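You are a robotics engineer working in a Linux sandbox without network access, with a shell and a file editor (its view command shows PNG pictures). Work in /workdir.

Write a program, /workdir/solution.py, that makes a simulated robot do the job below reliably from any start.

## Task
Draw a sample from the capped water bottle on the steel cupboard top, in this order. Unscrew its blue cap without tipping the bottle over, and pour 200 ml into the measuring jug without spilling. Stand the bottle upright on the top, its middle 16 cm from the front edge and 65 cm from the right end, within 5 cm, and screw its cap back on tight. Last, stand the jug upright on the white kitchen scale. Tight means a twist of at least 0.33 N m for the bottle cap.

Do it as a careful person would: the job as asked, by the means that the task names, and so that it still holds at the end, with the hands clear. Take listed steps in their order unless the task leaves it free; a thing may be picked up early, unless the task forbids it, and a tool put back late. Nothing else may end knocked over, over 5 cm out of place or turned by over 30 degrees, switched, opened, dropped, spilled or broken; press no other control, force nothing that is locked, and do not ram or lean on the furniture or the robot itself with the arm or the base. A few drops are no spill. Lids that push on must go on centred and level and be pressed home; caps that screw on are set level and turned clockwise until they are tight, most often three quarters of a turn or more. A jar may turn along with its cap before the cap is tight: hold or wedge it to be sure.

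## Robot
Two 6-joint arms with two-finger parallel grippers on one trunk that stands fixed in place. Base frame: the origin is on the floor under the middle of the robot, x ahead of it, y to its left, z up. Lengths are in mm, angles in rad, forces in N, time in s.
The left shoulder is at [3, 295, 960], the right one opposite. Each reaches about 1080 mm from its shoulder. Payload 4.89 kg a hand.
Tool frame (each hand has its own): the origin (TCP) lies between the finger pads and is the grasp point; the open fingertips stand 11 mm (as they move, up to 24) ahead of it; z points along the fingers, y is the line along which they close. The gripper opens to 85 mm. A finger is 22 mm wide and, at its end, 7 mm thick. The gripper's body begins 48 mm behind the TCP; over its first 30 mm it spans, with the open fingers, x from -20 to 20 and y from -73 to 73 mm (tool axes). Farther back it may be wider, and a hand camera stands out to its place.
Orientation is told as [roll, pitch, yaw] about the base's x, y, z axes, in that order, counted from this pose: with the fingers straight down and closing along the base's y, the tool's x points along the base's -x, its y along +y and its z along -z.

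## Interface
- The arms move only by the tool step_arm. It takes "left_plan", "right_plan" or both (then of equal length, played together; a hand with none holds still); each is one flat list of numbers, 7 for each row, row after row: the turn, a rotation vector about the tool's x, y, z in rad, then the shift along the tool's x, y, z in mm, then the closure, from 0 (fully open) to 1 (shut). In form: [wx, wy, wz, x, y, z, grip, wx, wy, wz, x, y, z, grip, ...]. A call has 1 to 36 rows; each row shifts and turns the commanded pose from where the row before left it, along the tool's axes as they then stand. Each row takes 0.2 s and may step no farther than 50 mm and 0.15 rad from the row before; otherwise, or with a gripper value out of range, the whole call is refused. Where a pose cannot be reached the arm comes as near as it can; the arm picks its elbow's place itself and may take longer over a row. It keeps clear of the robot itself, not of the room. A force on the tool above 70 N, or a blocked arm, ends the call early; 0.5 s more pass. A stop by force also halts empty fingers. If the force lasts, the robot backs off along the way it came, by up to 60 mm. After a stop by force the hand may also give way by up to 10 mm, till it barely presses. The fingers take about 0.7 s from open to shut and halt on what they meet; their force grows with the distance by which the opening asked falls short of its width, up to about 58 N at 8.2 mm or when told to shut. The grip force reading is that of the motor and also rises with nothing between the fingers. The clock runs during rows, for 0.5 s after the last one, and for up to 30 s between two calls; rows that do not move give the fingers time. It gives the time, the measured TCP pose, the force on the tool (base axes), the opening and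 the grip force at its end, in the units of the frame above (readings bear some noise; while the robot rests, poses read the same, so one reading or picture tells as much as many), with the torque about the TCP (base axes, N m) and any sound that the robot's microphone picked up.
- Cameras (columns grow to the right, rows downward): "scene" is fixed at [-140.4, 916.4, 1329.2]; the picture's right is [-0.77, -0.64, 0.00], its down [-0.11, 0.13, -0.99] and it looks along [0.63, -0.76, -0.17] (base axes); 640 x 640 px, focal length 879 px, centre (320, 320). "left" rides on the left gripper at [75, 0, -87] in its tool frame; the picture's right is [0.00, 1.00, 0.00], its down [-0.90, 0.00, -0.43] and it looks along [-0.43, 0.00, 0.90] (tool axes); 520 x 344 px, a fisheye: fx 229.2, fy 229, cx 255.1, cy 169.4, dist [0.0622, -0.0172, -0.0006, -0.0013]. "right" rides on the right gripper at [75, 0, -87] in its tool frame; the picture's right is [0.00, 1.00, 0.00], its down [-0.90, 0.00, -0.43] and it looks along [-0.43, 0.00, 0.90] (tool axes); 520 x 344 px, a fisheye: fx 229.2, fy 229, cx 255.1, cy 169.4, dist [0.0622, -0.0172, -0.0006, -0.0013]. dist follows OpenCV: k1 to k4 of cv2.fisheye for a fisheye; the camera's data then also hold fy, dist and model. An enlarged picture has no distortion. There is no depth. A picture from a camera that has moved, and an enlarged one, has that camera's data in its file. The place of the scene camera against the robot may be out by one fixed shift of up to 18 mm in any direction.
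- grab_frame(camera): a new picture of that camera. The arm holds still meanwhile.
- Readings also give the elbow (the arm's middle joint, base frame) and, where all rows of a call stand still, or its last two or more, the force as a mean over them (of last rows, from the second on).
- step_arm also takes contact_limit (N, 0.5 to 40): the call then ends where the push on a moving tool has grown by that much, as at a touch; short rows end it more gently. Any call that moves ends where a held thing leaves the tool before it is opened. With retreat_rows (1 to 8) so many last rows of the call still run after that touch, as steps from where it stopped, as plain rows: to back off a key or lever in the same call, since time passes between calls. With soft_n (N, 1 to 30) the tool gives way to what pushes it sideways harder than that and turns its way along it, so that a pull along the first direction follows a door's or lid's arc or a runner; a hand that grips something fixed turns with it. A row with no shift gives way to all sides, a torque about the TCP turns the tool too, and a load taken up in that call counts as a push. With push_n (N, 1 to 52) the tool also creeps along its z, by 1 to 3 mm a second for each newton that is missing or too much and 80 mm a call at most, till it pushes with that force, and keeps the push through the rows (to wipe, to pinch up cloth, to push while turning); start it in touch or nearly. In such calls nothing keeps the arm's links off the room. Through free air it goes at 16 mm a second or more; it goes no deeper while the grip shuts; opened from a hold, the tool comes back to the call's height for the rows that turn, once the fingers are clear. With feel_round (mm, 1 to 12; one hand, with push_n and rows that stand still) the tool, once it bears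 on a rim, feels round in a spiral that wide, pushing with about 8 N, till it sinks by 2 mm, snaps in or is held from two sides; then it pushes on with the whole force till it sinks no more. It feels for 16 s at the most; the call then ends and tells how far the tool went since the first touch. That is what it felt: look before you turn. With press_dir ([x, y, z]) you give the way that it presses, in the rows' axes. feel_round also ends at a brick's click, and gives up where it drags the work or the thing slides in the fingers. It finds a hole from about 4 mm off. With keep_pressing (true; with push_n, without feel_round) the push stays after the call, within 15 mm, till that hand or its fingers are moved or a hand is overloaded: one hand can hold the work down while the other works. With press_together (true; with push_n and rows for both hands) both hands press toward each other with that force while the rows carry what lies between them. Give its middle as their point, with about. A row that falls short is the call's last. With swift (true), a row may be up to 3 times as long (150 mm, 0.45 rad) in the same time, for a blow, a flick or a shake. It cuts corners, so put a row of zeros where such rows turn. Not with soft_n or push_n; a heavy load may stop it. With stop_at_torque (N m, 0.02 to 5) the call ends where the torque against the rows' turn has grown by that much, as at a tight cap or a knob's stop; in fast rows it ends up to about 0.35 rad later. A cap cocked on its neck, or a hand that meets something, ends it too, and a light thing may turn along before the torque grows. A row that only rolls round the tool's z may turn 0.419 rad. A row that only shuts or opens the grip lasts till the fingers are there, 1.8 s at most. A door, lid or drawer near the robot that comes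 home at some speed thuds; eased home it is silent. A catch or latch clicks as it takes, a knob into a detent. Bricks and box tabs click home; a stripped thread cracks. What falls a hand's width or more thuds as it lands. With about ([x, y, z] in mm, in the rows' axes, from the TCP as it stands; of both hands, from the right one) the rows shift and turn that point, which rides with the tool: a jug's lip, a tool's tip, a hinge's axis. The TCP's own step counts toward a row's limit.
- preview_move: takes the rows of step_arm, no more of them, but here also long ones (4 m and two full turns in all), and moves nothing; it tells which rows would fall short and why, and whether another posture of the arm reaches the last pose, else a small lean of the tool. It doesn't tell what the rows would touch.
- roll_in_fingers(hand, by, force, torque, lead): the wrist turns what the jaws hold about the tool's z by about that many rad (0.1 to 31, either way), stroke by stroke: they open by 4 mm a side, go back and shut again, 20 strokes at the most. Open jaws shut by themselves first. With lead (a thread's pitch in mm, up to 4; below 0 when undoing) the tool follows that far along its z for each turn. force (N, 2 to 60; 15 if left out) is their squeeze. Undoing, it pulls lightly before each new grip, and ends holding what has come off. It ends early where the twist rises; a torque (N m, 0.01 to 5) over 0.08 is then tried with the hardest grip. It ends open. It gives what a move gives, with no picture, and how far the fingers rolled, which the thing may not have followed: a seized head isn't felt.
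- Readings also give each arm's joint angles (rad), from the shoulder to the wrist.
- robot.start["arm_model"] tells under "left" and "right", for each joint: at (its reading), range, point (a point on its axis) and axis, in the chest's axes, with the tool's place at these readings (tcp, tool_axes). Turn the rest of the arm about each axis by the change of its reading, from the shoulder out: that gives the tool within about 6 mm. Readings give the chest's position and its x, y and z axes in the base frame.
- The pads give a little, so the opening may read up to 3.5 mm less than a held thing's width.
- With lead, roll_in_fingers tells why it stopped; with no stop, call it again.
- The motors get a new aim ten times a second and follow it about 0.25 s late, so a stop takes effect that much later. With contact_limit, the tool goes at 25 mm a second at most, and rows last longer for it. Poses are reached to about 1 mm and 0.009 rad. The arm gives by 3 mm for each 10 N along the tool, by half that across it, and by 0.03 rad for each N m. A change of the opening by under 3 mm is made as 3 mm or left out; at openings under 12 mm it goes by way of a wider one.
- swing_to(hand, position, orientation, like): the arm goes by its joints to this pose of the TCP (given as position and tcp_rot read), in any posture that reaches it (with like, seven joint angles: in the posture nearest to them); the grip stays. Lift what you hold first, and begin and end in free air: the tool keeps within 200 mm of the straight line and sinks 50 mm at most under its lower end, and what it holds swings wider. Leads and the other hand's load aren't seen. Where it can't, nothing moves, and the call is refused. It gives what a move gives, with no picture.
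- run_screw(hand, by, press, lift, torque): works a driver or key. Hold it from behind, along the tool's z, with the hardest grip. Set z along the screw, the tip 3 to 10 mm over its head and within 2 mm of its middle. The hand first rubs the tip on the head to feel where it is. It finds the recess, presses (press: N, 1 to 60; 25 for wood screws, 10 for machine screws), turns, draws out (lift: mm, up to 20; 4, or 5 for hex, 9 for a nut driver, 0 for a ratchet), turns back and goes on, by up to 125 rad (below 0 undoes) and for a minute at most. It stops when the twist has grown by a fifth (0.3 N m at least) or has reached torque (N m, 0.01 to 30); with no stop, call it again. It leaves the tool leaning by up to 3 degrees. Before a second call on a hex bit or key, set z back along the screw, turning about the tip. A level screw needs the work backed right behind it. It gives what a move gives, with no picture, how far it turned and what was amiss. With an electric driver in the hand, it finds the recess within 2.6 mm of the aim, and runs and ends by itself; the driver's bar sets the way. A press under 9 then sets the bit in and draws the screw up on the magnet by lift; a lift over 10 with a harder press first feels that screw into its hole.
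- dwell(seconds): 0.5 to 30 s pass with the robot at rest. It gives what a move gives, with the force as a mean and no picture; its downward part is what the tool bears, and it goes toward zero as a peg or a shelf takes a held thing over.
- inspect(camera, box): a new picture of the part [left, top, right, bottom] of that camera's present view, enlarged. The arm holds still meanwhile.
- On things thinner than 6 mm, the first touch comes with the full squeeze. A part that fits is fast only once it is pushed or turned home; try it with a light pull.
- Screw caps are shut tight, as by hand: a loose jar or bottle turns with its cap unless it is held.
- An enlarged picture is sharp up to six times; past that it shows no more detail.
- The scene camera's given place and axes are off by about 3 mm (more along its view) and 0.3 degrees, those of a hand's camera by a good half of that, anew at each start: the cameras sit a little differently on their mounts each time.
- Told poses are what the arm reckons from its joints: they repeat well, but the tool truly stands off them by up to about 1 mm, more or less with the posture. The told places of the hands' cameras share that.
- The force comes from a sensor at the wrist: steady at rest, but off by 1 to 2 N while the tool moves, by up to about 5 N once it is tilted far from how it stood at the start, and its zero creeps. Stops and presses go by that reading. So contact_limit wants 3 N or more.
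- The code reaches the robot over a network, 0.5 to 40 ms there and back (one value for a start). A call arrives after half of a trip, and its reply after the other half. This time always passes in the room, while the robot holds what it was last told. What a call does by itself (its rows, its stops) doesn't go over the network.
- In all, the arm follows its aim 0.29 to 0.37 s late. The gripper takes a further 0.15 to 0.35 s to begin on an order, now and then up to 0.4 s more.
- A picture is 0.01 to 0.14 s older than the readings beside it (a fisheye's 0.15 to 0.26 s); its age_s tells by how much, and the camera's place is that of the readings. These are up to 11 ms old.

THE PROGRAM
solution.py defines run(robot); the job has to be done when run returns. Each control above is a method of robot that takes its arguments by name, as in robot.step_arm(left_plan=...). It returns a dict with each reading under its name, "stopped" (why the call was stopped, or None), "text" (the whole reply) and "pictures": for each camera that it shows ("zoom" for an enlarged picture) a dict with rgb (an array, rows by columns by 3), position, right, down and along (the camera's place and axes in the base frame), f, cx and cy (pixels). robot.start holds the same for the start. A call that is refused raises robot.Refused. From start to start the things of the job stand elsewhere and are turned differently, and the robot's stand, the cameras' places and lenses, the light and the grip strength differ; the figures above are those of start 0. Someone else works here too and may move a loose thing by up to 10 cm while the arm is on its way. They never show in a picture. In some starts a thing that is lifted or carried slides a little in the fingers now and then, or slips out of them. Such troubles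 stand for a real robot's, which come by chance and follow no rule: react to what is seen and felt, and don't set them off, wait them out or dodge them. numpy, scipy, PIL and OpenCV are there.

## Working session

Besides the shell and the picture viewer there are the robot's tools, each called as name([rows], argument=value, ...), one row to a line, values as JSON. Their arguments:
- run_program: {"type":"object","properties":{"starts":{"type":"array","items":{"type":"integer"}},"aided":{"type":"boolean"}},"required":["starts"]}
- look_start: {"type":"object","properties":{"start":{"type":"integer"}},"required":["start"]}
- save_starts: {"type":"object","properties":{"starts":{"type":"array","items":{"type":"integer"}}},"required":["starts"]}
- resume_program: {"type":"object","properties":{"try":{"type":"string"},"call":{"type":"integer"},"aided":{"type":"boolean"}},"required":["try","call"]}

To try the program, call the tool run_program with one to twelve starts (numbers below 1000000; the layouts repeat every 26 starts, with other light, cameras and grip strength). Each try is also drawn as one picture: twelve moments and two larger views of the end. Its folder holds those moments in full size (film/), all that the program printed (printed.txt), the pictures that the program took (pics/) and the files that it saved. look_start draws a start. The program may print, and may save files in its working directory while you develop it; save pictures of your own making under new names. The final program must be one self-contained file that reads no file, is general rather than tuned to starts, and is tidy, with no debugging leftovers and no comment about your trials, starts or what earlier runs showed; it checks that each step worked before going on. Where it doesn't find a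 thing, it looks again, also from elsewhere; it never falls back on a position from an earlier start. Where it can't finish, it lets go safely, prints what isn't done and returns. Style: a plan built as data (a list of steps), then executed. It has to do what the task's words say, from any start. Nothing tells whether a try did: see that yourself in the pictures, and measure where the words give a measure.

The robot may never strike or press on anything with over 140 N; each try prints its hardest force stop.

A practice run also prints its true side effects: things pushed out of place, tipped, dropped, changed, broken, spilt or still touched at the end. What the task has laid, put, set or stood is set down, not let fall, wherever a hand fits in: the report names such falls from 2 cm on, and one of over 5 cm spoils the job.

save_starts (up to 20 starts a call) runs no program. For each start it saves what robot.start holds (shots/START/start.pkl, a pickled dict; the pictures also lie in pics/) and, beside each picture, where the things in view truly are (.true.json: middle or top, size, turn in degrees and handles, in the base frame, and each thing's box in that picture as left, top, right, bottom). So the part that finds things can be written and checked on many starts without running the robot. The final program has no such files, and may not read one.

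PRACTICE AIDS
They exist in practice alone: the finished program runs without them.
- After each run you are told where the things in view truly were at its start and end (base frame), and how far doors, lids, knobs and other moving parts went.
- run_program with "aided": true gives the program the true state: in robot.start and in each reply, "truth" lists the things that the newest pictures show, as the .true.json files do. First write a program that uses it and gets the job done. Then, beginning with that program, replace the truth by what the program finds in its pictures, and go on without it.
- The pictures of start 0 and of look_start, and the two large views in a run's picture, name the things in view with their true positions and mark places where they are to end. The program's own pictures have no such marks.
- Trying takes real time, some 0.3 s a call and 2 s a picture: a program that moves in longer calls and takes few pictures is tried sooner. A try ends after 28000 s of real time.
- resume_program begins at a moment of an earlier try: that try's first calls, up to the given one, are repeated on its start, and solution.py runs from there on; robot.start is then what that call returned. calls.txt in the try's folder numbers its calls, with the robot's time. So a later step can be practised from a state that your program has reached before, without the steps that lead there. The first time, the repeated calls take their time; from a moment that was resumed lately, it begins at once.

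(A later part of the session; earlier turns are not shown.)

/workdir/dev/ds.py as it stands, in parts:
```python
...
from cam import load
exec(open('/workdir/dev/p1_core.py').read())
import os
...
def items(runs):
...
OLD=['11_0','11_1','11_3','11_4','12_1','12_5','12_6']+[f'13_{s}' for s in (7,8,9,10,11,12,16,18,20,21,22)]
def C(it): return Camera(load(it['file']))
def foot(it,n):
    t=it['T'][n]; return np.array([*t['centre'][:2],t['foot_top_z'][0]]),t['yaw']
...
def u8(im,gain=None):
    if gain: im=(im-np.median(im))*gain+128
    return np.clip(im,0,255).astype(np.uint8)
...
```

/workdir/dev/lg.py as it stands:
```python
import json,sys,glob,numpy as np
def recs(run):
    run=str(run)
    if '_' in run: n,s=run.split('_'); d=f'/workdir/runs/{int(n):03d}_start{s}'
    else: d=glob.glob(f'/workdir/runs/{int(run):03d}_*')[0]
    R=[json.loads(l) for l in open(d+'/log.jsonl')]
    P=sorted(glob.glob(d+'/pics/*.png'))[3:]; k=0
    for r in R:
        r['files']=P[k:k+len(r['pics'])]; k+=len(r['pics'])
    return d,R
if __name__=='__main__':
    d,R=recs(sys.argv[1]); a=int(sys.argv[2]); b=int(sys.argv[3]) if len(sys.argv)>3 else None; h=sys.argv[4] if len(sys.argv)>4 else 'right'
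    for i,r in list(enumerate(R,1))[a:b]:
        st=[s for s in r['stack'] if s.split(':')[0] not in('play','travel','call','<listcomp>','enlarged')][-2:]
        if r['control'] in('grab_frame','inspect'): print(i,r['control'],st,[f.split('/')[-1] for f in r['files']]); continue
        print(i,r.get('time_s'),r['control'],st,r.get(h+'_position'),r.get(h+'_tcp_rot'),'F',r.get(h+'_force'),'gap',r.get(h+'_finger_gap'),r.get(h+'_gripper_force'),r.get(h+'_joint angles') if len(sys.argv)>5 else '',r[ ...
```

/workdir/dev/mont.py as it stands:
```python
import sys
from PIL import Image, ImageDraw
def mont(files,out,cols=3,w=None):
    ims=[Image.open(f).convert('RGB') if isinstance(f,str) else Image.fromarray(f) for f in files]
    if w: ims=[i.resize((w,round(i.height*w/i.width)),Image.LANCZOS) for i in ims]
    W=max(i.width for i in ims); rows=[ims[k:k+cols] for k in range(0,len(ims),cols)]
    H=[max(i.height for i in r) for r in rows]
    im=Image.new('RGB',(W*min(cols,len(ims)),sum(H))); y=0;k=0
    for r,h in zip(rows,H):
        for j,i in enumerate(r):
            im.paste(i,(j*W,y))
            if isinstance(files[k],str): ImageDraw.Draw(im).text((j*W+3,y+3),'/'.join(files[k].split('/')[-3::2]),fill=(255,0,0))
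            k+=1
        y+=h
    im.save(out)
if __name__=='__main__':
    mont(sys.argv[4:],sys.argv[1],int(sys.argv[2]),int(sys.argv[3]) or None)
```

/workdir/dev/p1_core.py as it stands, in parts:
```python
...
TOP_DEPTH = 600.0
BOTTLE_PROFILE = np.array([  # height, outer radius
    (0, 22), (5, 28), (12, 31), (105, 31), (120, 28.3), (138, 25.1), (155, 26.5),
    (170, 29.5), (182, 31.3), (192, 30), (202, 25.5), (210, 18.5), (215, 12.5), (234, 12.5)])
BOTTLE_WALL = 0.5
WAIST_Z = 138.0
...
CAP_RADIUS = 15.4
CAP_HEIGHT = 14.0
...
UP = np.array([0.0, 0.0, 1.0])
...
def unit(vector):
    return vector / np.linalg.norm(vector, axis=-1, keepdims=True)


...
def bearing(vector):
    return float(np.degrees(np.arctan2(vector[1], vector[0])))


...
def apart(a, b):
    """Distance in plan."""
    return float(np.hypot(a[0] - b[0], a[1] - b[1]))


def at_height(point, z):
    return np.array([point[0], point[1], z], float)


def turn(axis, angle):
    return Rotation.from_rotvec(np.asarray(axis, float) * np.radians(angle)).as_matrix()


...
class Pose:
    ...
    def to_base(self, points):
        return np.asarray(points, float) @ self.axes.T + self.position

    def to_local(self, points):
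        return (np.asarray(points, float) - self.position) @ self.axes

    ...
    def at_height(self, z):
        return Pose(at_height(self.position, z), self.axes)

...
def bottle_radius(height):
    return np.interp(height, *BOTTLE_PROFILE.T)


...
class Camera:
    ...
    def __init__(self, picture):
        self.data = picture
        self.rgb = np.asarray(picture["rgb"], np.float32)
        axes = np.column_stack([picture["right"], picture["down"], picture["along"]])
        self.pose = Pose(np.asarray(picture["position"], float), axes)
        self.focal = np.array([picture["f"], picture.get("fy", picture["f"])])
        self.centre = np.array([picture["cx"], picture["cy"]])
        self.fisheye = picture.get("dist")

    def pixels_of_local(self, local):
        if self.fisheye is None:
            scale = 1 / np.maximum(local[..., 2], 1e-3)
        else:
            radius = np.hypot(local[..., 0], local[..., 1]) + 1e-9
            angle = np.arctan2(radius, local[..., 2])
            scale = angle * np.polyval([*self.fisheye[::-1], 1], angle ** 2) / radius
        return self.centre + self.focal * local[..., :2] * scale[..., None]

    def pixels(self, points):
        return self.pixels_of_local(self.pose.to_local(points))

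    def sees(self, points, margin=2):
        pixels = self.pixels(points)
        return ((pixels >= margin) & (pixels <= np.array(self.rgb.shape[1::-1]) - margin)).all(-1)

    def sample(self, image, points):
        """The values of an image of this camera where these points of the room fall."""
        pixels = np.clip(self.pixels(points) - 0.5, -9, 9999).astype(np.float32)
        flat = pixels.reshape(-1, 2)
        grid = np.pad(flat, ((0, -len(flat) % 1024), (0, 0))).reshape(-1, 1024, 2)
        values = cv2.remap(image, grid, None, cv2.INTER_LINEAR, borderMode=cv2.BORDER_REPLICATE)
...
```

View /tmp/a.png

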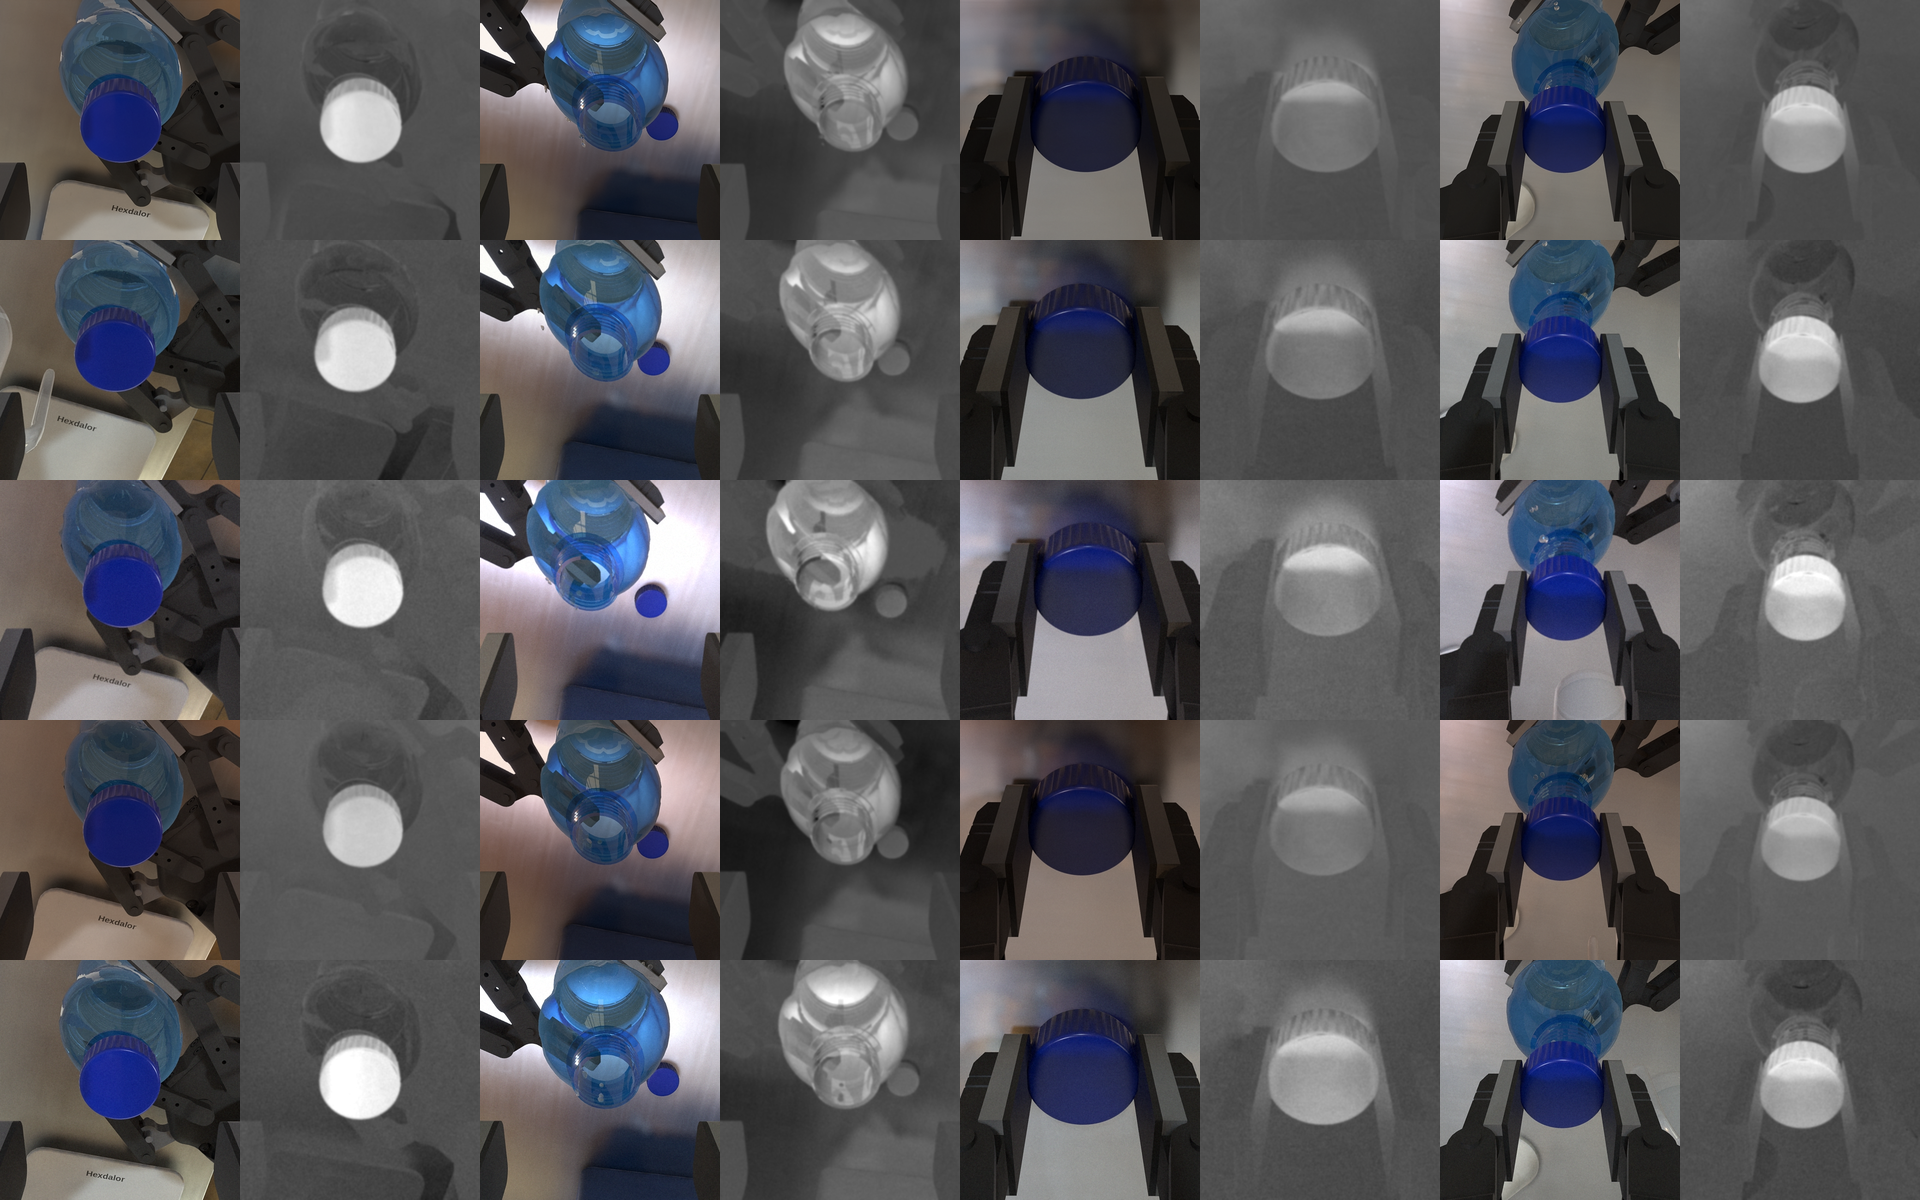

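```bash
cd /workdir/dev; python - <<'E'
s=open('p1_core.py').read()
s=s.replace('''    def pixels(self, points):
        return self.pixels_of_local(self.pose.to_local(points))
''','''    def pixels(self, points):
        return self.pixels_of_local(self.pose.to_local(points))

    def rays(self, pixels):
        """The unit directions in which these pixels look."""
        flat = (pixels - self.centre) / self.focal
        if self.fisheye is not None:
            radius = np.linalg.norm(flat, axis=-1, keepdims=True) + 1e-9
            angles = np.linspace(0, 1.5, 600)
            flat = flat / radius * np.tan(np.interp(radius, self.fisheye_radius(angles), angles))
        return unit(np.concatenate([flat, np.ones_like(flat[..., :1])], -1)) @ self.pose.axes.T
''')
s=s.replace('''    def pixels_of_local(self, local):''','''    def fisheye_radius(self, angle):
        return angle * np.polyval([*self.fisheye[::-1], 1], angle ** 2)

    def pixels_of_local(self, local):''')
s=s.replace('''            angle = np.arctan2(radius, local[..., 2])
            scale = angle * np.polyval([*self.fisheye[::-1], 1], angle ** 2) / radius
''','''            scale = self.fisheye_radius(np.minimum(np.arctan2(radius, local[..., 2]), 1.6)) / radius
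''')
s=s.replace("        self.data = picture\n","")
open('p1_core.py','w').write(s)
E
cat > p2_vision.py <<'E'
# ------------------------------------------- seeing: outlines of round things

CYAN = np.array([-1.0, 1.0, 0.0], np.float32)
VIOLET = np.array([1.0, -2.0, 1.0], np.float32)


def blurred(image, sigma):
    return cv2.GaussianBlur(image, (0, 0), sigma)


def colour_edges(camera, colour, sigma=1.5, least=1.2):
    """Rows of eye, ray and outward direction, for each point at which this colour falls off steeply."""
    image = blurred(camera.rgb @ colour, sigma)
    slope = np.stack(np.gradient(image), -1)
    strength = np.linalg.norm(slope, axis=-1)
    spots = np.argwhere(strength > least)
    outward = -unit(slope[tuple(spots.T)])
    before, here, after = (ndimage.map_coordinates(strength, (spots + step * outward).T, order=1, mode="nearest")
                           for step in (-1, 0, 1))
    peak = (here > before) & (here >= after)
    offset = (before - after)[peak] / (2 * (before - 2 * here + after)[peak])
    pixels = (spots[peak] + offset[:, None] * outward[peak])[:, ::-1] + 0.5
    rays = camera.rays(pixels)
    along = camera.rays(pixels + outward[peak] * [1, -1]) - rays
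    across = np.cross(rays, along)
    across *= np.sign(np.sum(across * (camera.rays(pixels + outward[peak][:, ::-1]) - rays), -1, keepdims=True))
    return np.stack([np.broadcast_to(camera.pose.position, rays.shape), rays, across], 1)


class Solid:
    """A body of revolution about its own z, whose outline can be fitted to the edges in pictures."""
    CELL = 0.125
    MARGIN = 24

    def __init__(self, profile, colour):
        self.colour = colour
        self.middle = UP * profile[:, 0].mean()
        self.size = np.linalg.norm(profile - [self.middle[2], 0], axis=1).max()
        self.low = profile[0, 0] - self.MARGIN
        heights = np.arange(self.low, profile[-1, 0] + self.MARGIN, self.CELL)
        radii = np.arange(0, profile[:, 1].max() + self.MARGIN, self.CELL)
        inside = radii < np.interp(heights, *profile.T, left=-1, right=-1)[:, None]
        depth = ndimage.distance_transform_edt(~inside) - ndimage.distance_transform_edt(inside)
        self.distances = blurred(depth * self.CELL, 1.5)

    def distance(self, points):
        cells = np.stack([points[..., 2] - self.low, np.hypot(points[..., 0], points[..., 1])]) / self.CELL
        return ndimage.map_coordinates(self.distances, cells, order=1, mode="nearest")

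    def graze(self, eyes, rays):
        """For each ray the point at which it comes nearest to the body, or goes deepest into it."""
        points = eyes + rays * np.sum((self.middle - eyes) * rays, -1, keepdims=True)
        for span, count in ((self.size, 41), (self.size / 20, 21)):
            trials = points[:, None] + np.linspace(-span, span, count)[:, None] * rays[:, None]
            points = trials[np.arange(len(trials)), self.distance(trials).argmin(1)]
        return points

    def fit(self, cameras, guess, freedom, reach):
        """The pose that fits the edges within reach of the guess, and the length of outline that bears it out.

        freedom tells how far the guess may be off: three shifts in mm and two tilts in degrees, in its own axes.
        """
        edges = np.concatenate([colour_edges(camera, self.colour) for camera in cameras])
        stiffness = 1 / np.r_[freedom[:3], np.radians(freedom[3:])] ** 2
        pose, change = guess, np.zeros(5)
        for window in np.geomspace(reach, 1.0, 8):
            eyes, rays, across = pose.to_local(edges[:, 0]), edges[:, 1] @ pose.axes, edges[:, 2] @ pose.axes
            points = self.graze(eyes, rays)
            gaps = self.distance(points)
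            normals = np.stack([self.distance(points + step) - self.distance(points - step)
                                for step in 0.5 * np.eye(3)], -1)
            lengths = np.linalg.norm(across, axis=1) * np.linalg.norm(points - eyes, axis=1)
            facing = np.sum(normals * unit(across), 1) > 0.85
            weights = facing * lengths * np.maximum(1 - (gaps / window) ** 2, 0) ** 2
            slopes = np.hstack([normals, np.cross(points - self.middle, normals)[:, :2]])
            change += np.linalg.solve(slopes.T * weights @ slopes + np.diag(stiffness),
                                      slopes.T * weights @ gaps - stiffness * change)
            axes = guess.axes @ Rotation.from_rotvec([*change[3:], 0]).as_matrix()
            pose = Pose(guess.to_base(self.middle + change[:3]) - axes @ self.middle, axes)
            edges = edges[np.abs(gaps) < 2 * window + 2]
        self.debug = points, gaps, weights
        return pose, weights.sum() / len(cameras)


BOTTLE = Solid(BOTTLE_PROFILE, CYAN)
CAP = Solid(np.array([(0, CAP_RADIUS), (CAP_HEIGHT - 1, CAP_RADIUS), (CAP_HEIGHT, CAP_RADIUS - 1)]), VIOLET)
E
cat > t1.py <<'E'
from ds import *
import time
D=items(OLD); ims=[]; PG=[]
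for it in D:
    if (it['name'],it['k']) in (('take_bottle',1),('take_bottle',2),('take_bottle',3),('pour',1)) and 'capped water bottle' in it['now']:
        f,y=foot(it,'capped water bottle'); c=C(it); t=time.time()
        p,L=BOTTLE.fit([c],Pose(f+[3,-3,0],np.eye(3)),[30,30,5,2,2],8)
        print(it['run'],it['name'],it['k'],(p.position+p.axes[:,2]*117-f-UP*117).round(1),(p.axes[:2,2]*57.3).round(1),round(L),round(time.time()-t,2))
        if it['name']=='pour' or it['k']==2:
            pts,g,w=BOTTLE.debug
            if len(ims)<6:
                im=cv2.resize(u8(c.rgb),None,fx=2,fy=2)
                for u in c.pixels(p.to_base(pts[w>0])): cv2.circle(im,tuple((u*2).astype(int)),1,(255,0,0),-1)
                ims.append(im[:,250:790])
mont(ims,'/tmp/a.png',3)
E
python t1.py
```

```text
11_0 take_bottle 1 [-2.1  4.3 -3.1] [-1.4  1. ] 272 0.04
11_0 take_bottle 2 [-3.1  4.6 -2.4] [-1.3  1. ] 259 0.05
11_0 take_bottle 3 [ 2.2  1.2 -3.7] [-1.3  1.7] 123 0.06
11_0 pour 1 [ 7.5 -2.  -5.1] [-1.3  1. ] 90 0.06
11_1 take_bottle 1 [-0.8  0.8 -5.4] [-1.1  0.1] 239 0.04
11_1 take_bottle 2 [-3.1  0.9 -3.9] [-1.   0.1] 244 0.05
11_1 take_bottle 3 [11.1 -1.3 -8.8] [-1.1  0.4] 93 0.06
11_3 take_bottle 1 [-2.  -0.2 -2.2] [-0.8  0.5] 312 0.04
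11_3 take_bottle 2 [-4.4  1.2 -2. ] [-1.5  0.7] 288 0.06
11_3 take_bottle 3 [ 7.2 -5.3 -7.4] [-1.8  0.8] 103 0.08
11_3 pour 1 [ 8.2 -5.8 -5.6] [-1.  1.] 68 0.07
11_4 take_bottle 1 [-5.4  1.  -2.5] [-2.7  1.5] 266 0.05
11_4 take_bottle 2 [-5.4  0.6 -2.1] [-1.9  1. ] 265 0.06
11_4 take_bottle 3 [ 5.4 -6.  -6.3] [-0.4  1.2] 101 0.07
11_4 pour 1 [ 7.1 -6.1 -5.4] [-0.9  0.7] 83 0.07
12_1 take_bottle 1 [-0.5  0.8 -5.7] [-1. -0.] 238 0.03
12_1 take_bottle 2 [-3.5  1.  -4.1] [-1.2  0.2] 265 0.05
12_1 take_bottle 3 [12.5 -1.3 -8.2] [-2.  1.] 97 0.05
12_1 pour 1 [13.9 -1.4 -6.7] [-1.7  1. ] 96 0.06
12_5 take_bottle 1 [-2.4  2.7 -4.1] [-2.2  1.4] 317 0.04
12_5 take_bottle 2 [-2.1  2.5 -3.6] [-1.4  1. ] 330 0.05
12_5 take_bottle 3 [ 7.3 -3.5 -6.7] [-0.4  0.9] 89 0.06
12_5 pour 1 [ 9.  -3.6 -5.2] [ 0.7 -0.2] 103 0.07
12_6 take_bottle 1 [-6.8  4.4 -3.6] [-3.2  1.6] 282 0.04
12_6 take_bottle 2 [-2.7  0.9 -3.5] [-4.5  3.5] 181 0.05
12_6 take_bottle 3 [ 4.8 -2.  -7.7] [-1.   0.2] 96 0.06
12_6 pour 1 [ 6.  -3.4 -4.8] [-0.3  0.3] 78 0.07
13_7 take_bottle 1 [-2.2 -0.2 -3.4] [-3.   1.9] 319 0.04
13_7 take_bottle 2 [-3.1 -0.2 -2.9] [-2.1  1.4] 280 0.05
13_7 take_bottle 3 [ 8.5 -6.2 -5.5] [0.8 0.5] 81 0.06
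13_7 pour 1 [ 7.3 -5.9 -4.4] [ 0.8 -0.2] 86 0.07
13_8 take_bottle 1 [-5.3  2.9 -5.3] [-3.1  1.5] 306 0.04
13_8 take_bottle 2 [-5.   2.5 -4.7] [-2.   0.9] 301 0.06
13_8 take_bottle 3 [ 7.  -4.5 -8.1] [-1.3  0.4] 76 0.07
13_8 pour 1 [ 8.2 -6.2 -7.4] [-2.3  1.4] 70 0.07
13_9 take_bottle 1 [-3.5 -1.7 -2.5] [-1.9  0.4] 320 0.04
13_9 take_bottle 2 [-4.8 -0.8 -1.5] [-1.4  0.3] 311 0.05
13_9 take_bottle 3 [ 7.2 -4.2 -4.5] [0.4 0.7] 83 0.07
13_9 pour 1 [10.7 -4.9 -5.4] [-0.2  0.3] 77 0.07
13_10 take_bottle 1 [-1.4 -2.1 -4.5] [-1.3  0.7] 290 0.04
13_10 take_bottle 2 [-3.  -0.6 -4.1] [-1.3  0.7] 286 0.05
13_10 take_bottle 3 [ 5.6 -5.9 -7.1] [-1.7  0.8] 93 0.07
13_10 pour 1 [ 6.  -5.4 -6. ] [-1.6  1. ] 102 0.07
13_11 take_bottle 1 [-5.8  3.5 -4. ] [-3.5  1.8] 267 0.04
13_11 take_bottle 2 [-5.2  2.8 -3.3] [-2.2  1.1] 292 0.06
13_11 take_bottle 3 [ 6.9 -3.9 -7.1] [-1.4  0.8] 71 0.07
13_11 pour 1 [12.5 -7.7 -7.3] [-2.4  1.5] 53 0.07
13_12 take_bottle 1 [-3.3  2.3 -4.6] [-3.2  1.9] 245 0.04
13_12 take_bottle 2 [-3.3  2.1 -4.5] [-1.9  1.1] 283 0.06
13_12 take_bottle 3 [ 9.  -6.1 -8.3] [-2.   2.3] 85 0.06
13_12 pour 1 [ 7.6 -4.  -5.5] [ 1.9 -0.4] 126 0.07
13_16 take_bottle 1 [-2.8  1.  -6.9] [-1.9  1. ] 308 0.04
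13_16 take_bottle 2 [-2.7  0.9 -6.4] [-1.   0.8] 274 0.05
13_16 take_bottle 3 [ 6.7 -3.8 -8.1] [-1.9  0.7] 82 0.06
13_16 pour 1 [ 7.5 -4.6 -8.5] [0.1 0.4] 93 0.06
13_18 take_bottle 1 [ 1.1  1.8 -5.7] [-1.9 -0. ] 264 0.03
13_18 take_bottle 2 [-0.3  1.6 -5.2] [-1.1 -0.1] 261 0.04
13_18 take_bottle 3 [13.1  1.3 -8.4] [-1.4  0.2] 84 0.05
13_18 pour 1 [12.2  3.9 -7. ] [-2.  -0.8] 88 0.05
13_20 take_bottle 1 [-6.   3.  -1.6] [-2.   1.1] 289 0.04
13_20 take_bottle 2 [-3.9  2.  -4.2] [-1.3  0.8] 298 0.06
13_20 take_bottle 3 [ 5.7 -2.8 -7.3] [0.  0.8] 89 0.07
13_20 pour 1 [ 5.4 -2.5 -6.5] [0.2 0.3] 87 0.07
13_21 take_bottle 1 [-2.5  4.4 -3.8] [-1.6  0.9] 304 0.04
13_21 take_bottle 2 [-0.9  1.8 -2. ] [-3.9  3.1] 169 0.05
13_21 take_bottle 3 [ 7.  -1.1 -5.6] [-1.9  1.2] 84 0.07
13_22 take_bottle 1 [-5.4  3.8 -6.7] [-2.7  1.5] 297 0.04
13_22 take_bottle 2 [-5.2  3.4 -0.4] [-5.4  2.8] 153 0.06
13_22 take_bottle 3 [ 4.9 -2.6 -7.4] [ 0.5 -0.4] 89 0.07
13_22 pour 1 [ 6.6 -3.7 -5.8] [ 2.1 -1.4] 132 0.07
```

View /tmp/a.png

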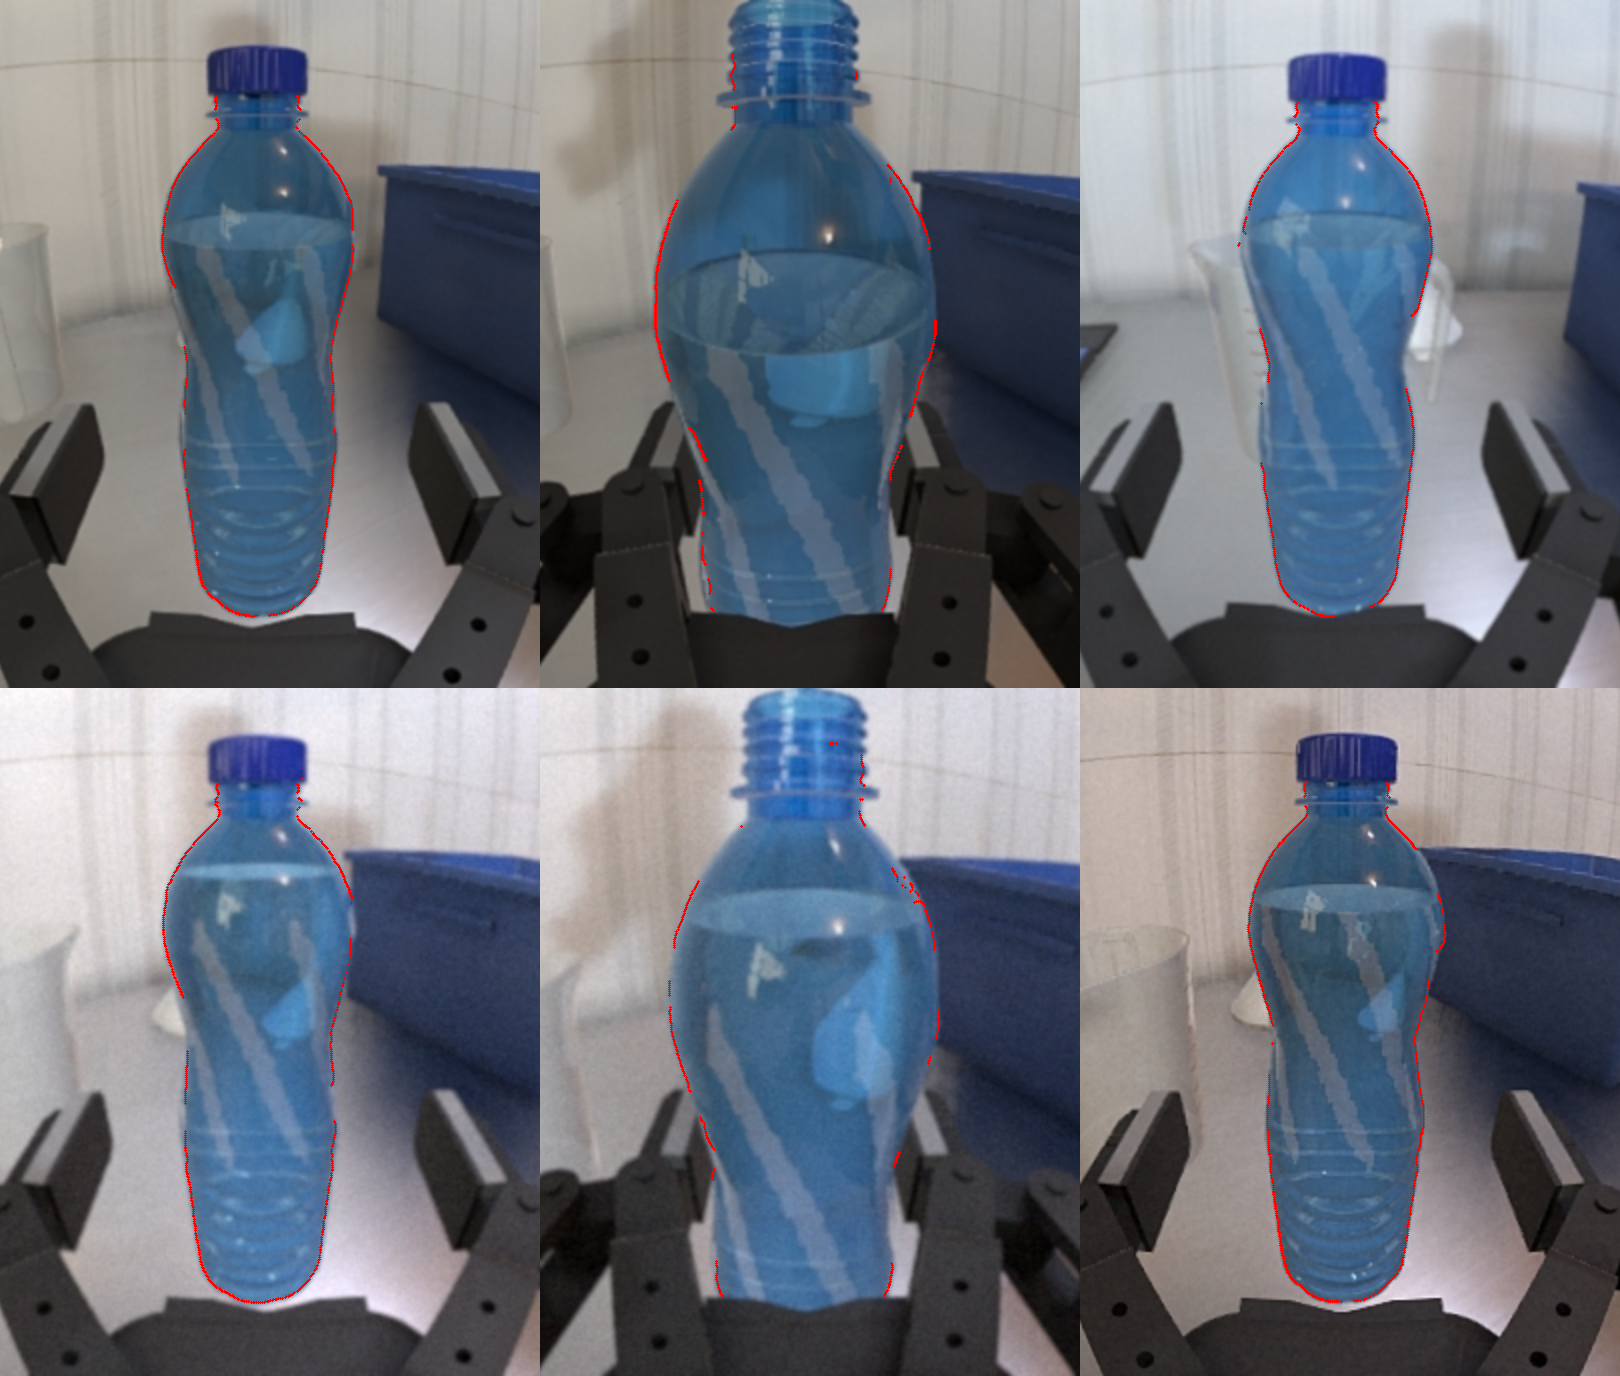

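```bash
cd /workdir/dev; cat > t2.py <<'E'
from ds import *
D=items(OLD); ims=[]
acc={}
for it in D:
    key=(it['name'],it['k'])
    if key in (('take_bottle',1),('take_bottle',2),('pour',1),('stand_bottle/set_bottle_down',2)) and 'capped water bottle' in it['now']:
        f,y=foot(it,'capped water bottle'); c=C(it)
        d=unit(at_height(f-c.pose.position,0)); r=np.cross(d,UP); dist=apart(f,c.pose.position)
        H,Rr=np.meshgrid(np.arange(245,-10,-.25),np.arange(-45,45,.25),indexing='ij')
        # tangent points of upright cylinders
        P=f+H[...,None]*UP+(Rr*np.sqrt(1-(Rr/dist)**2))[...,None]*r-(Rr**2/dist)[...,None]*d
        acc.setdefault(key,[]).append(c.sample(c.rgb,P))
for k,v in acc.items():
    im=u8(np.median(v,0)).copy()
    for h in range(0,240,10):
        y=int((245-h)*4); cv2.line(im,(0,y),(15,y),(255,255,0)); cv2.putText(im,str(h),(16,y+4),0,.4,(255,255,0))
    for h in np.arange(0,234,1.5):
        for s in(-1,1): cv2.circle(im,(int((45+s*bottle_radius(h))*4),int((245-h)*4)),0,(255,0,0),-1)
    ims.append(im)
mont(ims,'/tmp/a.png',4)
E
python t2.py
```

```text
(no output)
```

View /tmp/a.png

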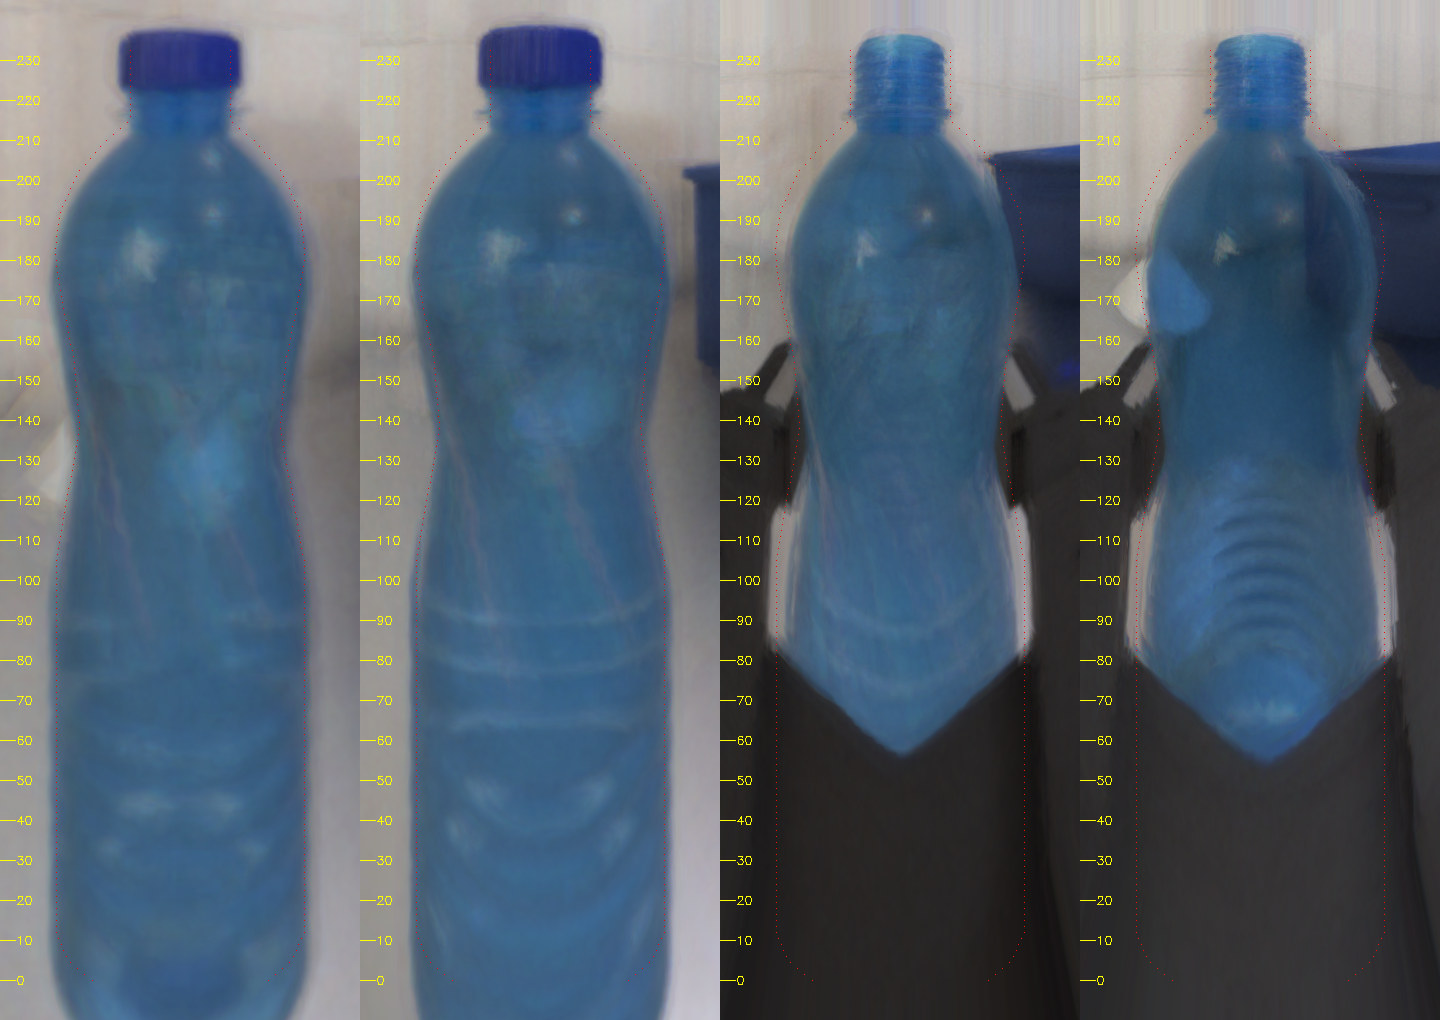

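```bash
cd /workdir/dev; cat > t3.py <<'E'
from ds import *
D=[it for it in items(OLD) if (it['name'],it['k']) in (('take_bottle',1),('take_bottle',2),('let_go_of_bottle',1))]
for it in D: it['c']=C(it)
H=np.array([0,3,7,12,20,35,50,65,80,92,100,108,116,124,132,140,148,156,164,172,180,186,192,198,204,209,212,222,234.])
R=np.interp(H,[0,5,12,95,115,132,150,172,182,193,204,212,234],[22,28,31.5,31.5,28.5,25.5,28,31.8,31,27,19,12.5,12.5])
for itn in range(5):
    S=Solid(np.c_[H,R],CYAN); hs=[];gs=[];err=[]
    for it in D:
        f,y=foot(it,'capped water bottle')
        p,L=S.fit([it['c']],Pose(f,np.eye(3)),[.25,.25,.15,.02,.02],4)
        pts,g,w=S.debug; hs+=list(pts[w>0,2]); gs+=list(g[w>0]); err.append([*(p.position-f),L])
    hs=np.array(hs);gs=np.array(gs)
    for k,h in enumerate(H):
        W=np.interp(hs,H,np.eye(len(H))[k])
        if W.sum()>20: R[k]+=1.3*(W*gs).sum()/W.sum()
    print(np.mean(err,0).round(2),np.std(err,0).round(2),gs.std().round(2))
print([(h,round(r,1)) for h,r in zip(H.tolist(),R.tolist())])
print(np.trapezoid(np.pi*(np.interp(np.arange(1,234,.5),H,R)-.5)**2,dx=.5)/1000)
E
python t3.py
```

```text
[-2.9000e-01  9.0000e-02 -0.0000e+00  2.1207e+02] [ 0.61  0.98  0.08 44.15] 0.5
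[-2.9000e-01  1.0000e-01 -2.0000e-02  2.3002e+02] [ 0.61  1.05  0.09 42.35] 0.5
[-3.1000e-01  1.2000e-01 -3.0000e-02  2.4438e+02] [ 0.58  1.09  0.1  45.36] 0.49
[-3.1000e-01  1.3000e-01 -4.0000e-02  2.5707e+02] [ 0.57  1.13  0.13 48.48] 0.49
[-2.8000e-01  1.3000e-01 -3.0000e-02  2.6599e+02] [ 0.57  1.15  0.16 52.77] 0.48
[(0.0, 23.8), (3.0, 28.1), (7.0, 30.9), (12.0, 31.5), (20.0, 31.2), (35.0, 31.4), (50.0, 31.4), (65.0, 31.7), (80.0, 31.4), (92.0, 31.7), (100.0, 31.4), (108.0, 29.9), (116.0, 28.7), (124.0, 27.6), (132.0, 26.2), (140.0, 26.5), (148.0, 27.8), (156.0, 29.1), (164.0, 30.4), (172.0, 31.8), (180.0, 31.6), (186.0, 30.1), (192.0, 28.0), (198.0, 24.9), (204.0, 20.2), (209.0, 15.4), (212.0, 12.3), (222.0, 12.7), (234.0, 15.1)]
570.5740526766873
```

```bash
cd /workdir/dev; python - <<'E'
s=open('p1_core.py').read()
a=s.index('BOTTLE_PROFILE = '); b=s.index('BOTTLE_WALL')
s=s[:a]+'''BOTTLE_PROFILE = np.array([  # height, outer radius
    (0, 24), (3, 28), (7, 31), (12, 31.5), (98, 31.5), (130, 26.3), (138, 26.3), (172, 31.8), (180, 31.6),
    (186, 30.2), (192, 28), (198, 24.9), (204, 20.2), (212, 12.4), (234, 12.6)])
'''+s[b:]
open('p1_core.py','w').write(s)
E
cat > t4.py <<'E'
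from ds import *
from lg import recs
D=[it for it in items(OLD) if it['run'] in('11_0','12_5','13_7','13_9','13_16','13_22') and (it['name'],it['k']) in (('take_bottle',3),('pour',1),('stand_bottle/set_bottle_down',2),('screw_cap_on/centre_over',1),('screw_cap_on/centre_over',2),('unscrew_cap/centre_over',2))]
def fit(c,pose,free):
    E=colour_edges(c,CYAN); S=BOTTLE; q=np.array([0,0,0,0,0,1,.92])
    def gaps(q,E):
        po=Pose(pose.to_base(q[:3]),pose.axes@Rotation.from_rotvec([*np.radians(q[3:5]),0]).as_matrix()); sc=np.array([q[5],q[6],1])
        pts=S.graze(po.to_local(E[:,0])/sc,unit(E[:,1]@po.axes/sc)); g=S.distance(pts)
        n=np.stack([S.distance(pts+s)-S.distance(pts-s) for s in .5*np.eye(3)],-1)
        return g,np.sum(n*unit(E[:,2]@po.axes),1)
    for win in (4,2.5,1.5,1):
        g,f=gaps(q,E); e=E[(abs(g)<win)&(f>.8)]
        q0=np.array([0,0,0,0,0,1,.92])
        q=optimize.least_squares(lambda q:np.r_[gaps(q,e)[0],(q-q0)/free],q,loss='soft_l1',f_scale=.3,diff_step=None,jac=lambda q:np.stack([(np.r_[gaps(q+d,e)[0],(q+d-q0)/free]-np.r_[gaps(q-d,e)[0],(q-d-q0)/free])/(2*d.sum()) for d in np.diag([.2,.2,.2,.1,.1,.005,.005])],1),max_nfev=6).x
    return q,len(e),gaps(q,e)[0].std()
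for it in D:
    f,y=foot(it,'capped water bottle'); yaw=bearing(it['left'].axes[:,2]); r=recs(it['run'])[1][:it['call']]; r=[x for x in r if x.get('left_finger_gap')][-1]
    q,n,sd=fit(C(it),Pose(f,turn(UP,yaw)),np.array([1,1,.5,.05,.05,.1,.1]))
    print(it['run'],it['name'][:22],it['k'],q.round(3)[[0,1,2,5,6]],n,sd.round(2),r['left_finger_gap'],r['left_gripper_force'])
E
python t4.py
```

```text
11_0 take_bottle 3 [-1.661  0.258 -0.219  0.658  0.895] 290 0.47 51.5 48.2
11_0 unscrew_cap/centre_ove 2 [-7.901  4.25  20.415  0.903  0.793] 598 0.32 48.4 32.6
11_0 pour 1 [-0.195  2.071  2.524  1.096  0.885] 642 0.37 47.7 31.4
11_0 stand_bottle/set_bottl 2 [-0.533  2.341  1.915  1.033  0.901] 637 0.44 48.0 28.0
11_0 screw_cap_on/centre_ov 1 [-0.611  1.863 -3.432  1.031  0.915] 689 0.35 48.0 28.6
11_0 screw_cap_on/centre_ov 2 [-1.156 -2.5   -0.656  1.015  0.896] 762 0.34 48.0 28.3
12_5 take_bottle 3 [2.732 0.092 0.567 1.068 0.909] 590 0.28 49.1 34.4
12_5 unscrew_cap/centre_ove 2 [ 0.756  0.038 -0.015  1.033  0.876] 458 0.38 49.1 34.3
12_5 pour 1 [6.046 1.668 0.644 1.228 0.92 ] 657 0.31 49.1 33.1
12_5 stand_bottle/set_bottl 2 [3.367 0.568 0.946 1.104 0.899] 640 0.35 48.9 34.9
12_5 screw_cap_on/centre_ov 1 [-3.545  3.209 -2.437  1.049  0.911] 735 0.26 48.9 34.1
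12_5 screw_cap_on/centre_ov 2 [-0.971  0.425 -0.008  0.962  0.858] 592 0.47 48.9 34.7
13_7 take_bottle 3 [ 0.163 -2.858  1.982  1.002  0.869] 529 0.37 48.5 27.2
13_7 unscrew_cap/centre_ove 2 [-5.556  4.978 17.36   0.911  0.844] 502 0.45 48.5 26.9
13_7 pour 1 [ 6.648 -1.533  2.004  1.296  0.908] 630 0.34 47.6 22.5
13_7 stand_bottle/set_bottl 2 [ 3.765 -0.257  2.032  1.221  0.892] 612 0.37 47.6 25.1
13_7 screw_cap_on/centre_ov 1 [-1.619  4.485 -9.18   1.066  0.928] 705 0.3 47.6 26.0
13_7 screw_cap_on/centre_ov 2 [-0.204  1.097 -0.86   1.006  0.892] 754 0.43 47.6 25.2
13_9 take_bottle 3 [ 0.635 -2.754  3.287  1.031  0.888] 568 0.31 48.4 57.1
13_9 unscrew_cap/centre_ove 2 [-11.305   6.297  20.327   0.914   0.791] 616 0.34 48.4 56.4
13_9 pour 1 [ 4.506 -1.754  3.4    1.251  0.865] 624 0.28 46.4 28.7
13_9 stand_bottle/set_bottl 2 [ 1.243 -1.685  3.631  1.097  0.844] 644 0.33 46.4 26.8
13_9 screw_cap_on/centre_ov 1 [-2.743  1.795 -5.129  1.06   0.872] 685 0.24 46.4 26.6
13_9 screw_cap_on/centre_ov 2 [-2.575 -2.5   -0.026  1.015  0.853] 691 0.36 46.4 27.3
13_16 take_bottle 3 [-1.32   0.509 -0.835  0.965  0.865] 604 0.44 48.3 27.1
13_16 unscrew_cap/centre_ove 2 [ 0.324 -0.41   4.15   0.98   0.874] 550 0.51 48.3 27.1
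13_16 pour 1 [ 5.022 -0.87  -1.775  1.138  0.916] 654 0.31 48.1 25.0
13_16 stand_bottle/set_bottl 2 [ 2.048 -0.372 -1.396  1.066  0.89 ] 639 0.3 47.6 26.2
13_16 screw_cap_on/centre_ov 1 [-1.437  1.611  0.465  1.061  1.077] 374 0.36 47.6 26.5
13_16 screw_cap_on/centre_ov 2 [ 1.751 -1.42   0.03   0.99   0.875] 679 0.43 47.6 25.4
13_22 take_bottle 3 [ 1.238  0.298 -0.788  1.191  0.903] 572 0.35 47.1 31.2
13_22 unscrew_cap/centre_ove 2 [-7.896  3.786 18.13   0.933  0.796] 554 0.38 47.1 31.5
13_22 pour 1 [ 1.864  0.305 -1.085  1.252  0.908] 646 0.38 47.1 32.7
13_22 stand_bottle/set_bottl 2 [16.446 -1.382  0.376  1.833  1.031] 449 0.49 54.5 54.1
13_22 screw_cap_on/centre_ov 1 [-2.238  3.072 -0.221  1.036  1.034] 810 0.36 54.5 53.9
13_22 screw_cap_on/centre_ov 2 [-0.106 -4.125 -1.033  1.035  0.989] 908 0.54 54.5 54.2
```

```bash
cd /workdir/dev; python - <<'E'
from ds import *
D=[i for i in items(OLD) if (i['name'],i['k'])==('stand_jug_on_scale',6)]
mont([i['file'] for i in D],'/tmp/a.png',5,300)
E
```

```text
(no output)
```

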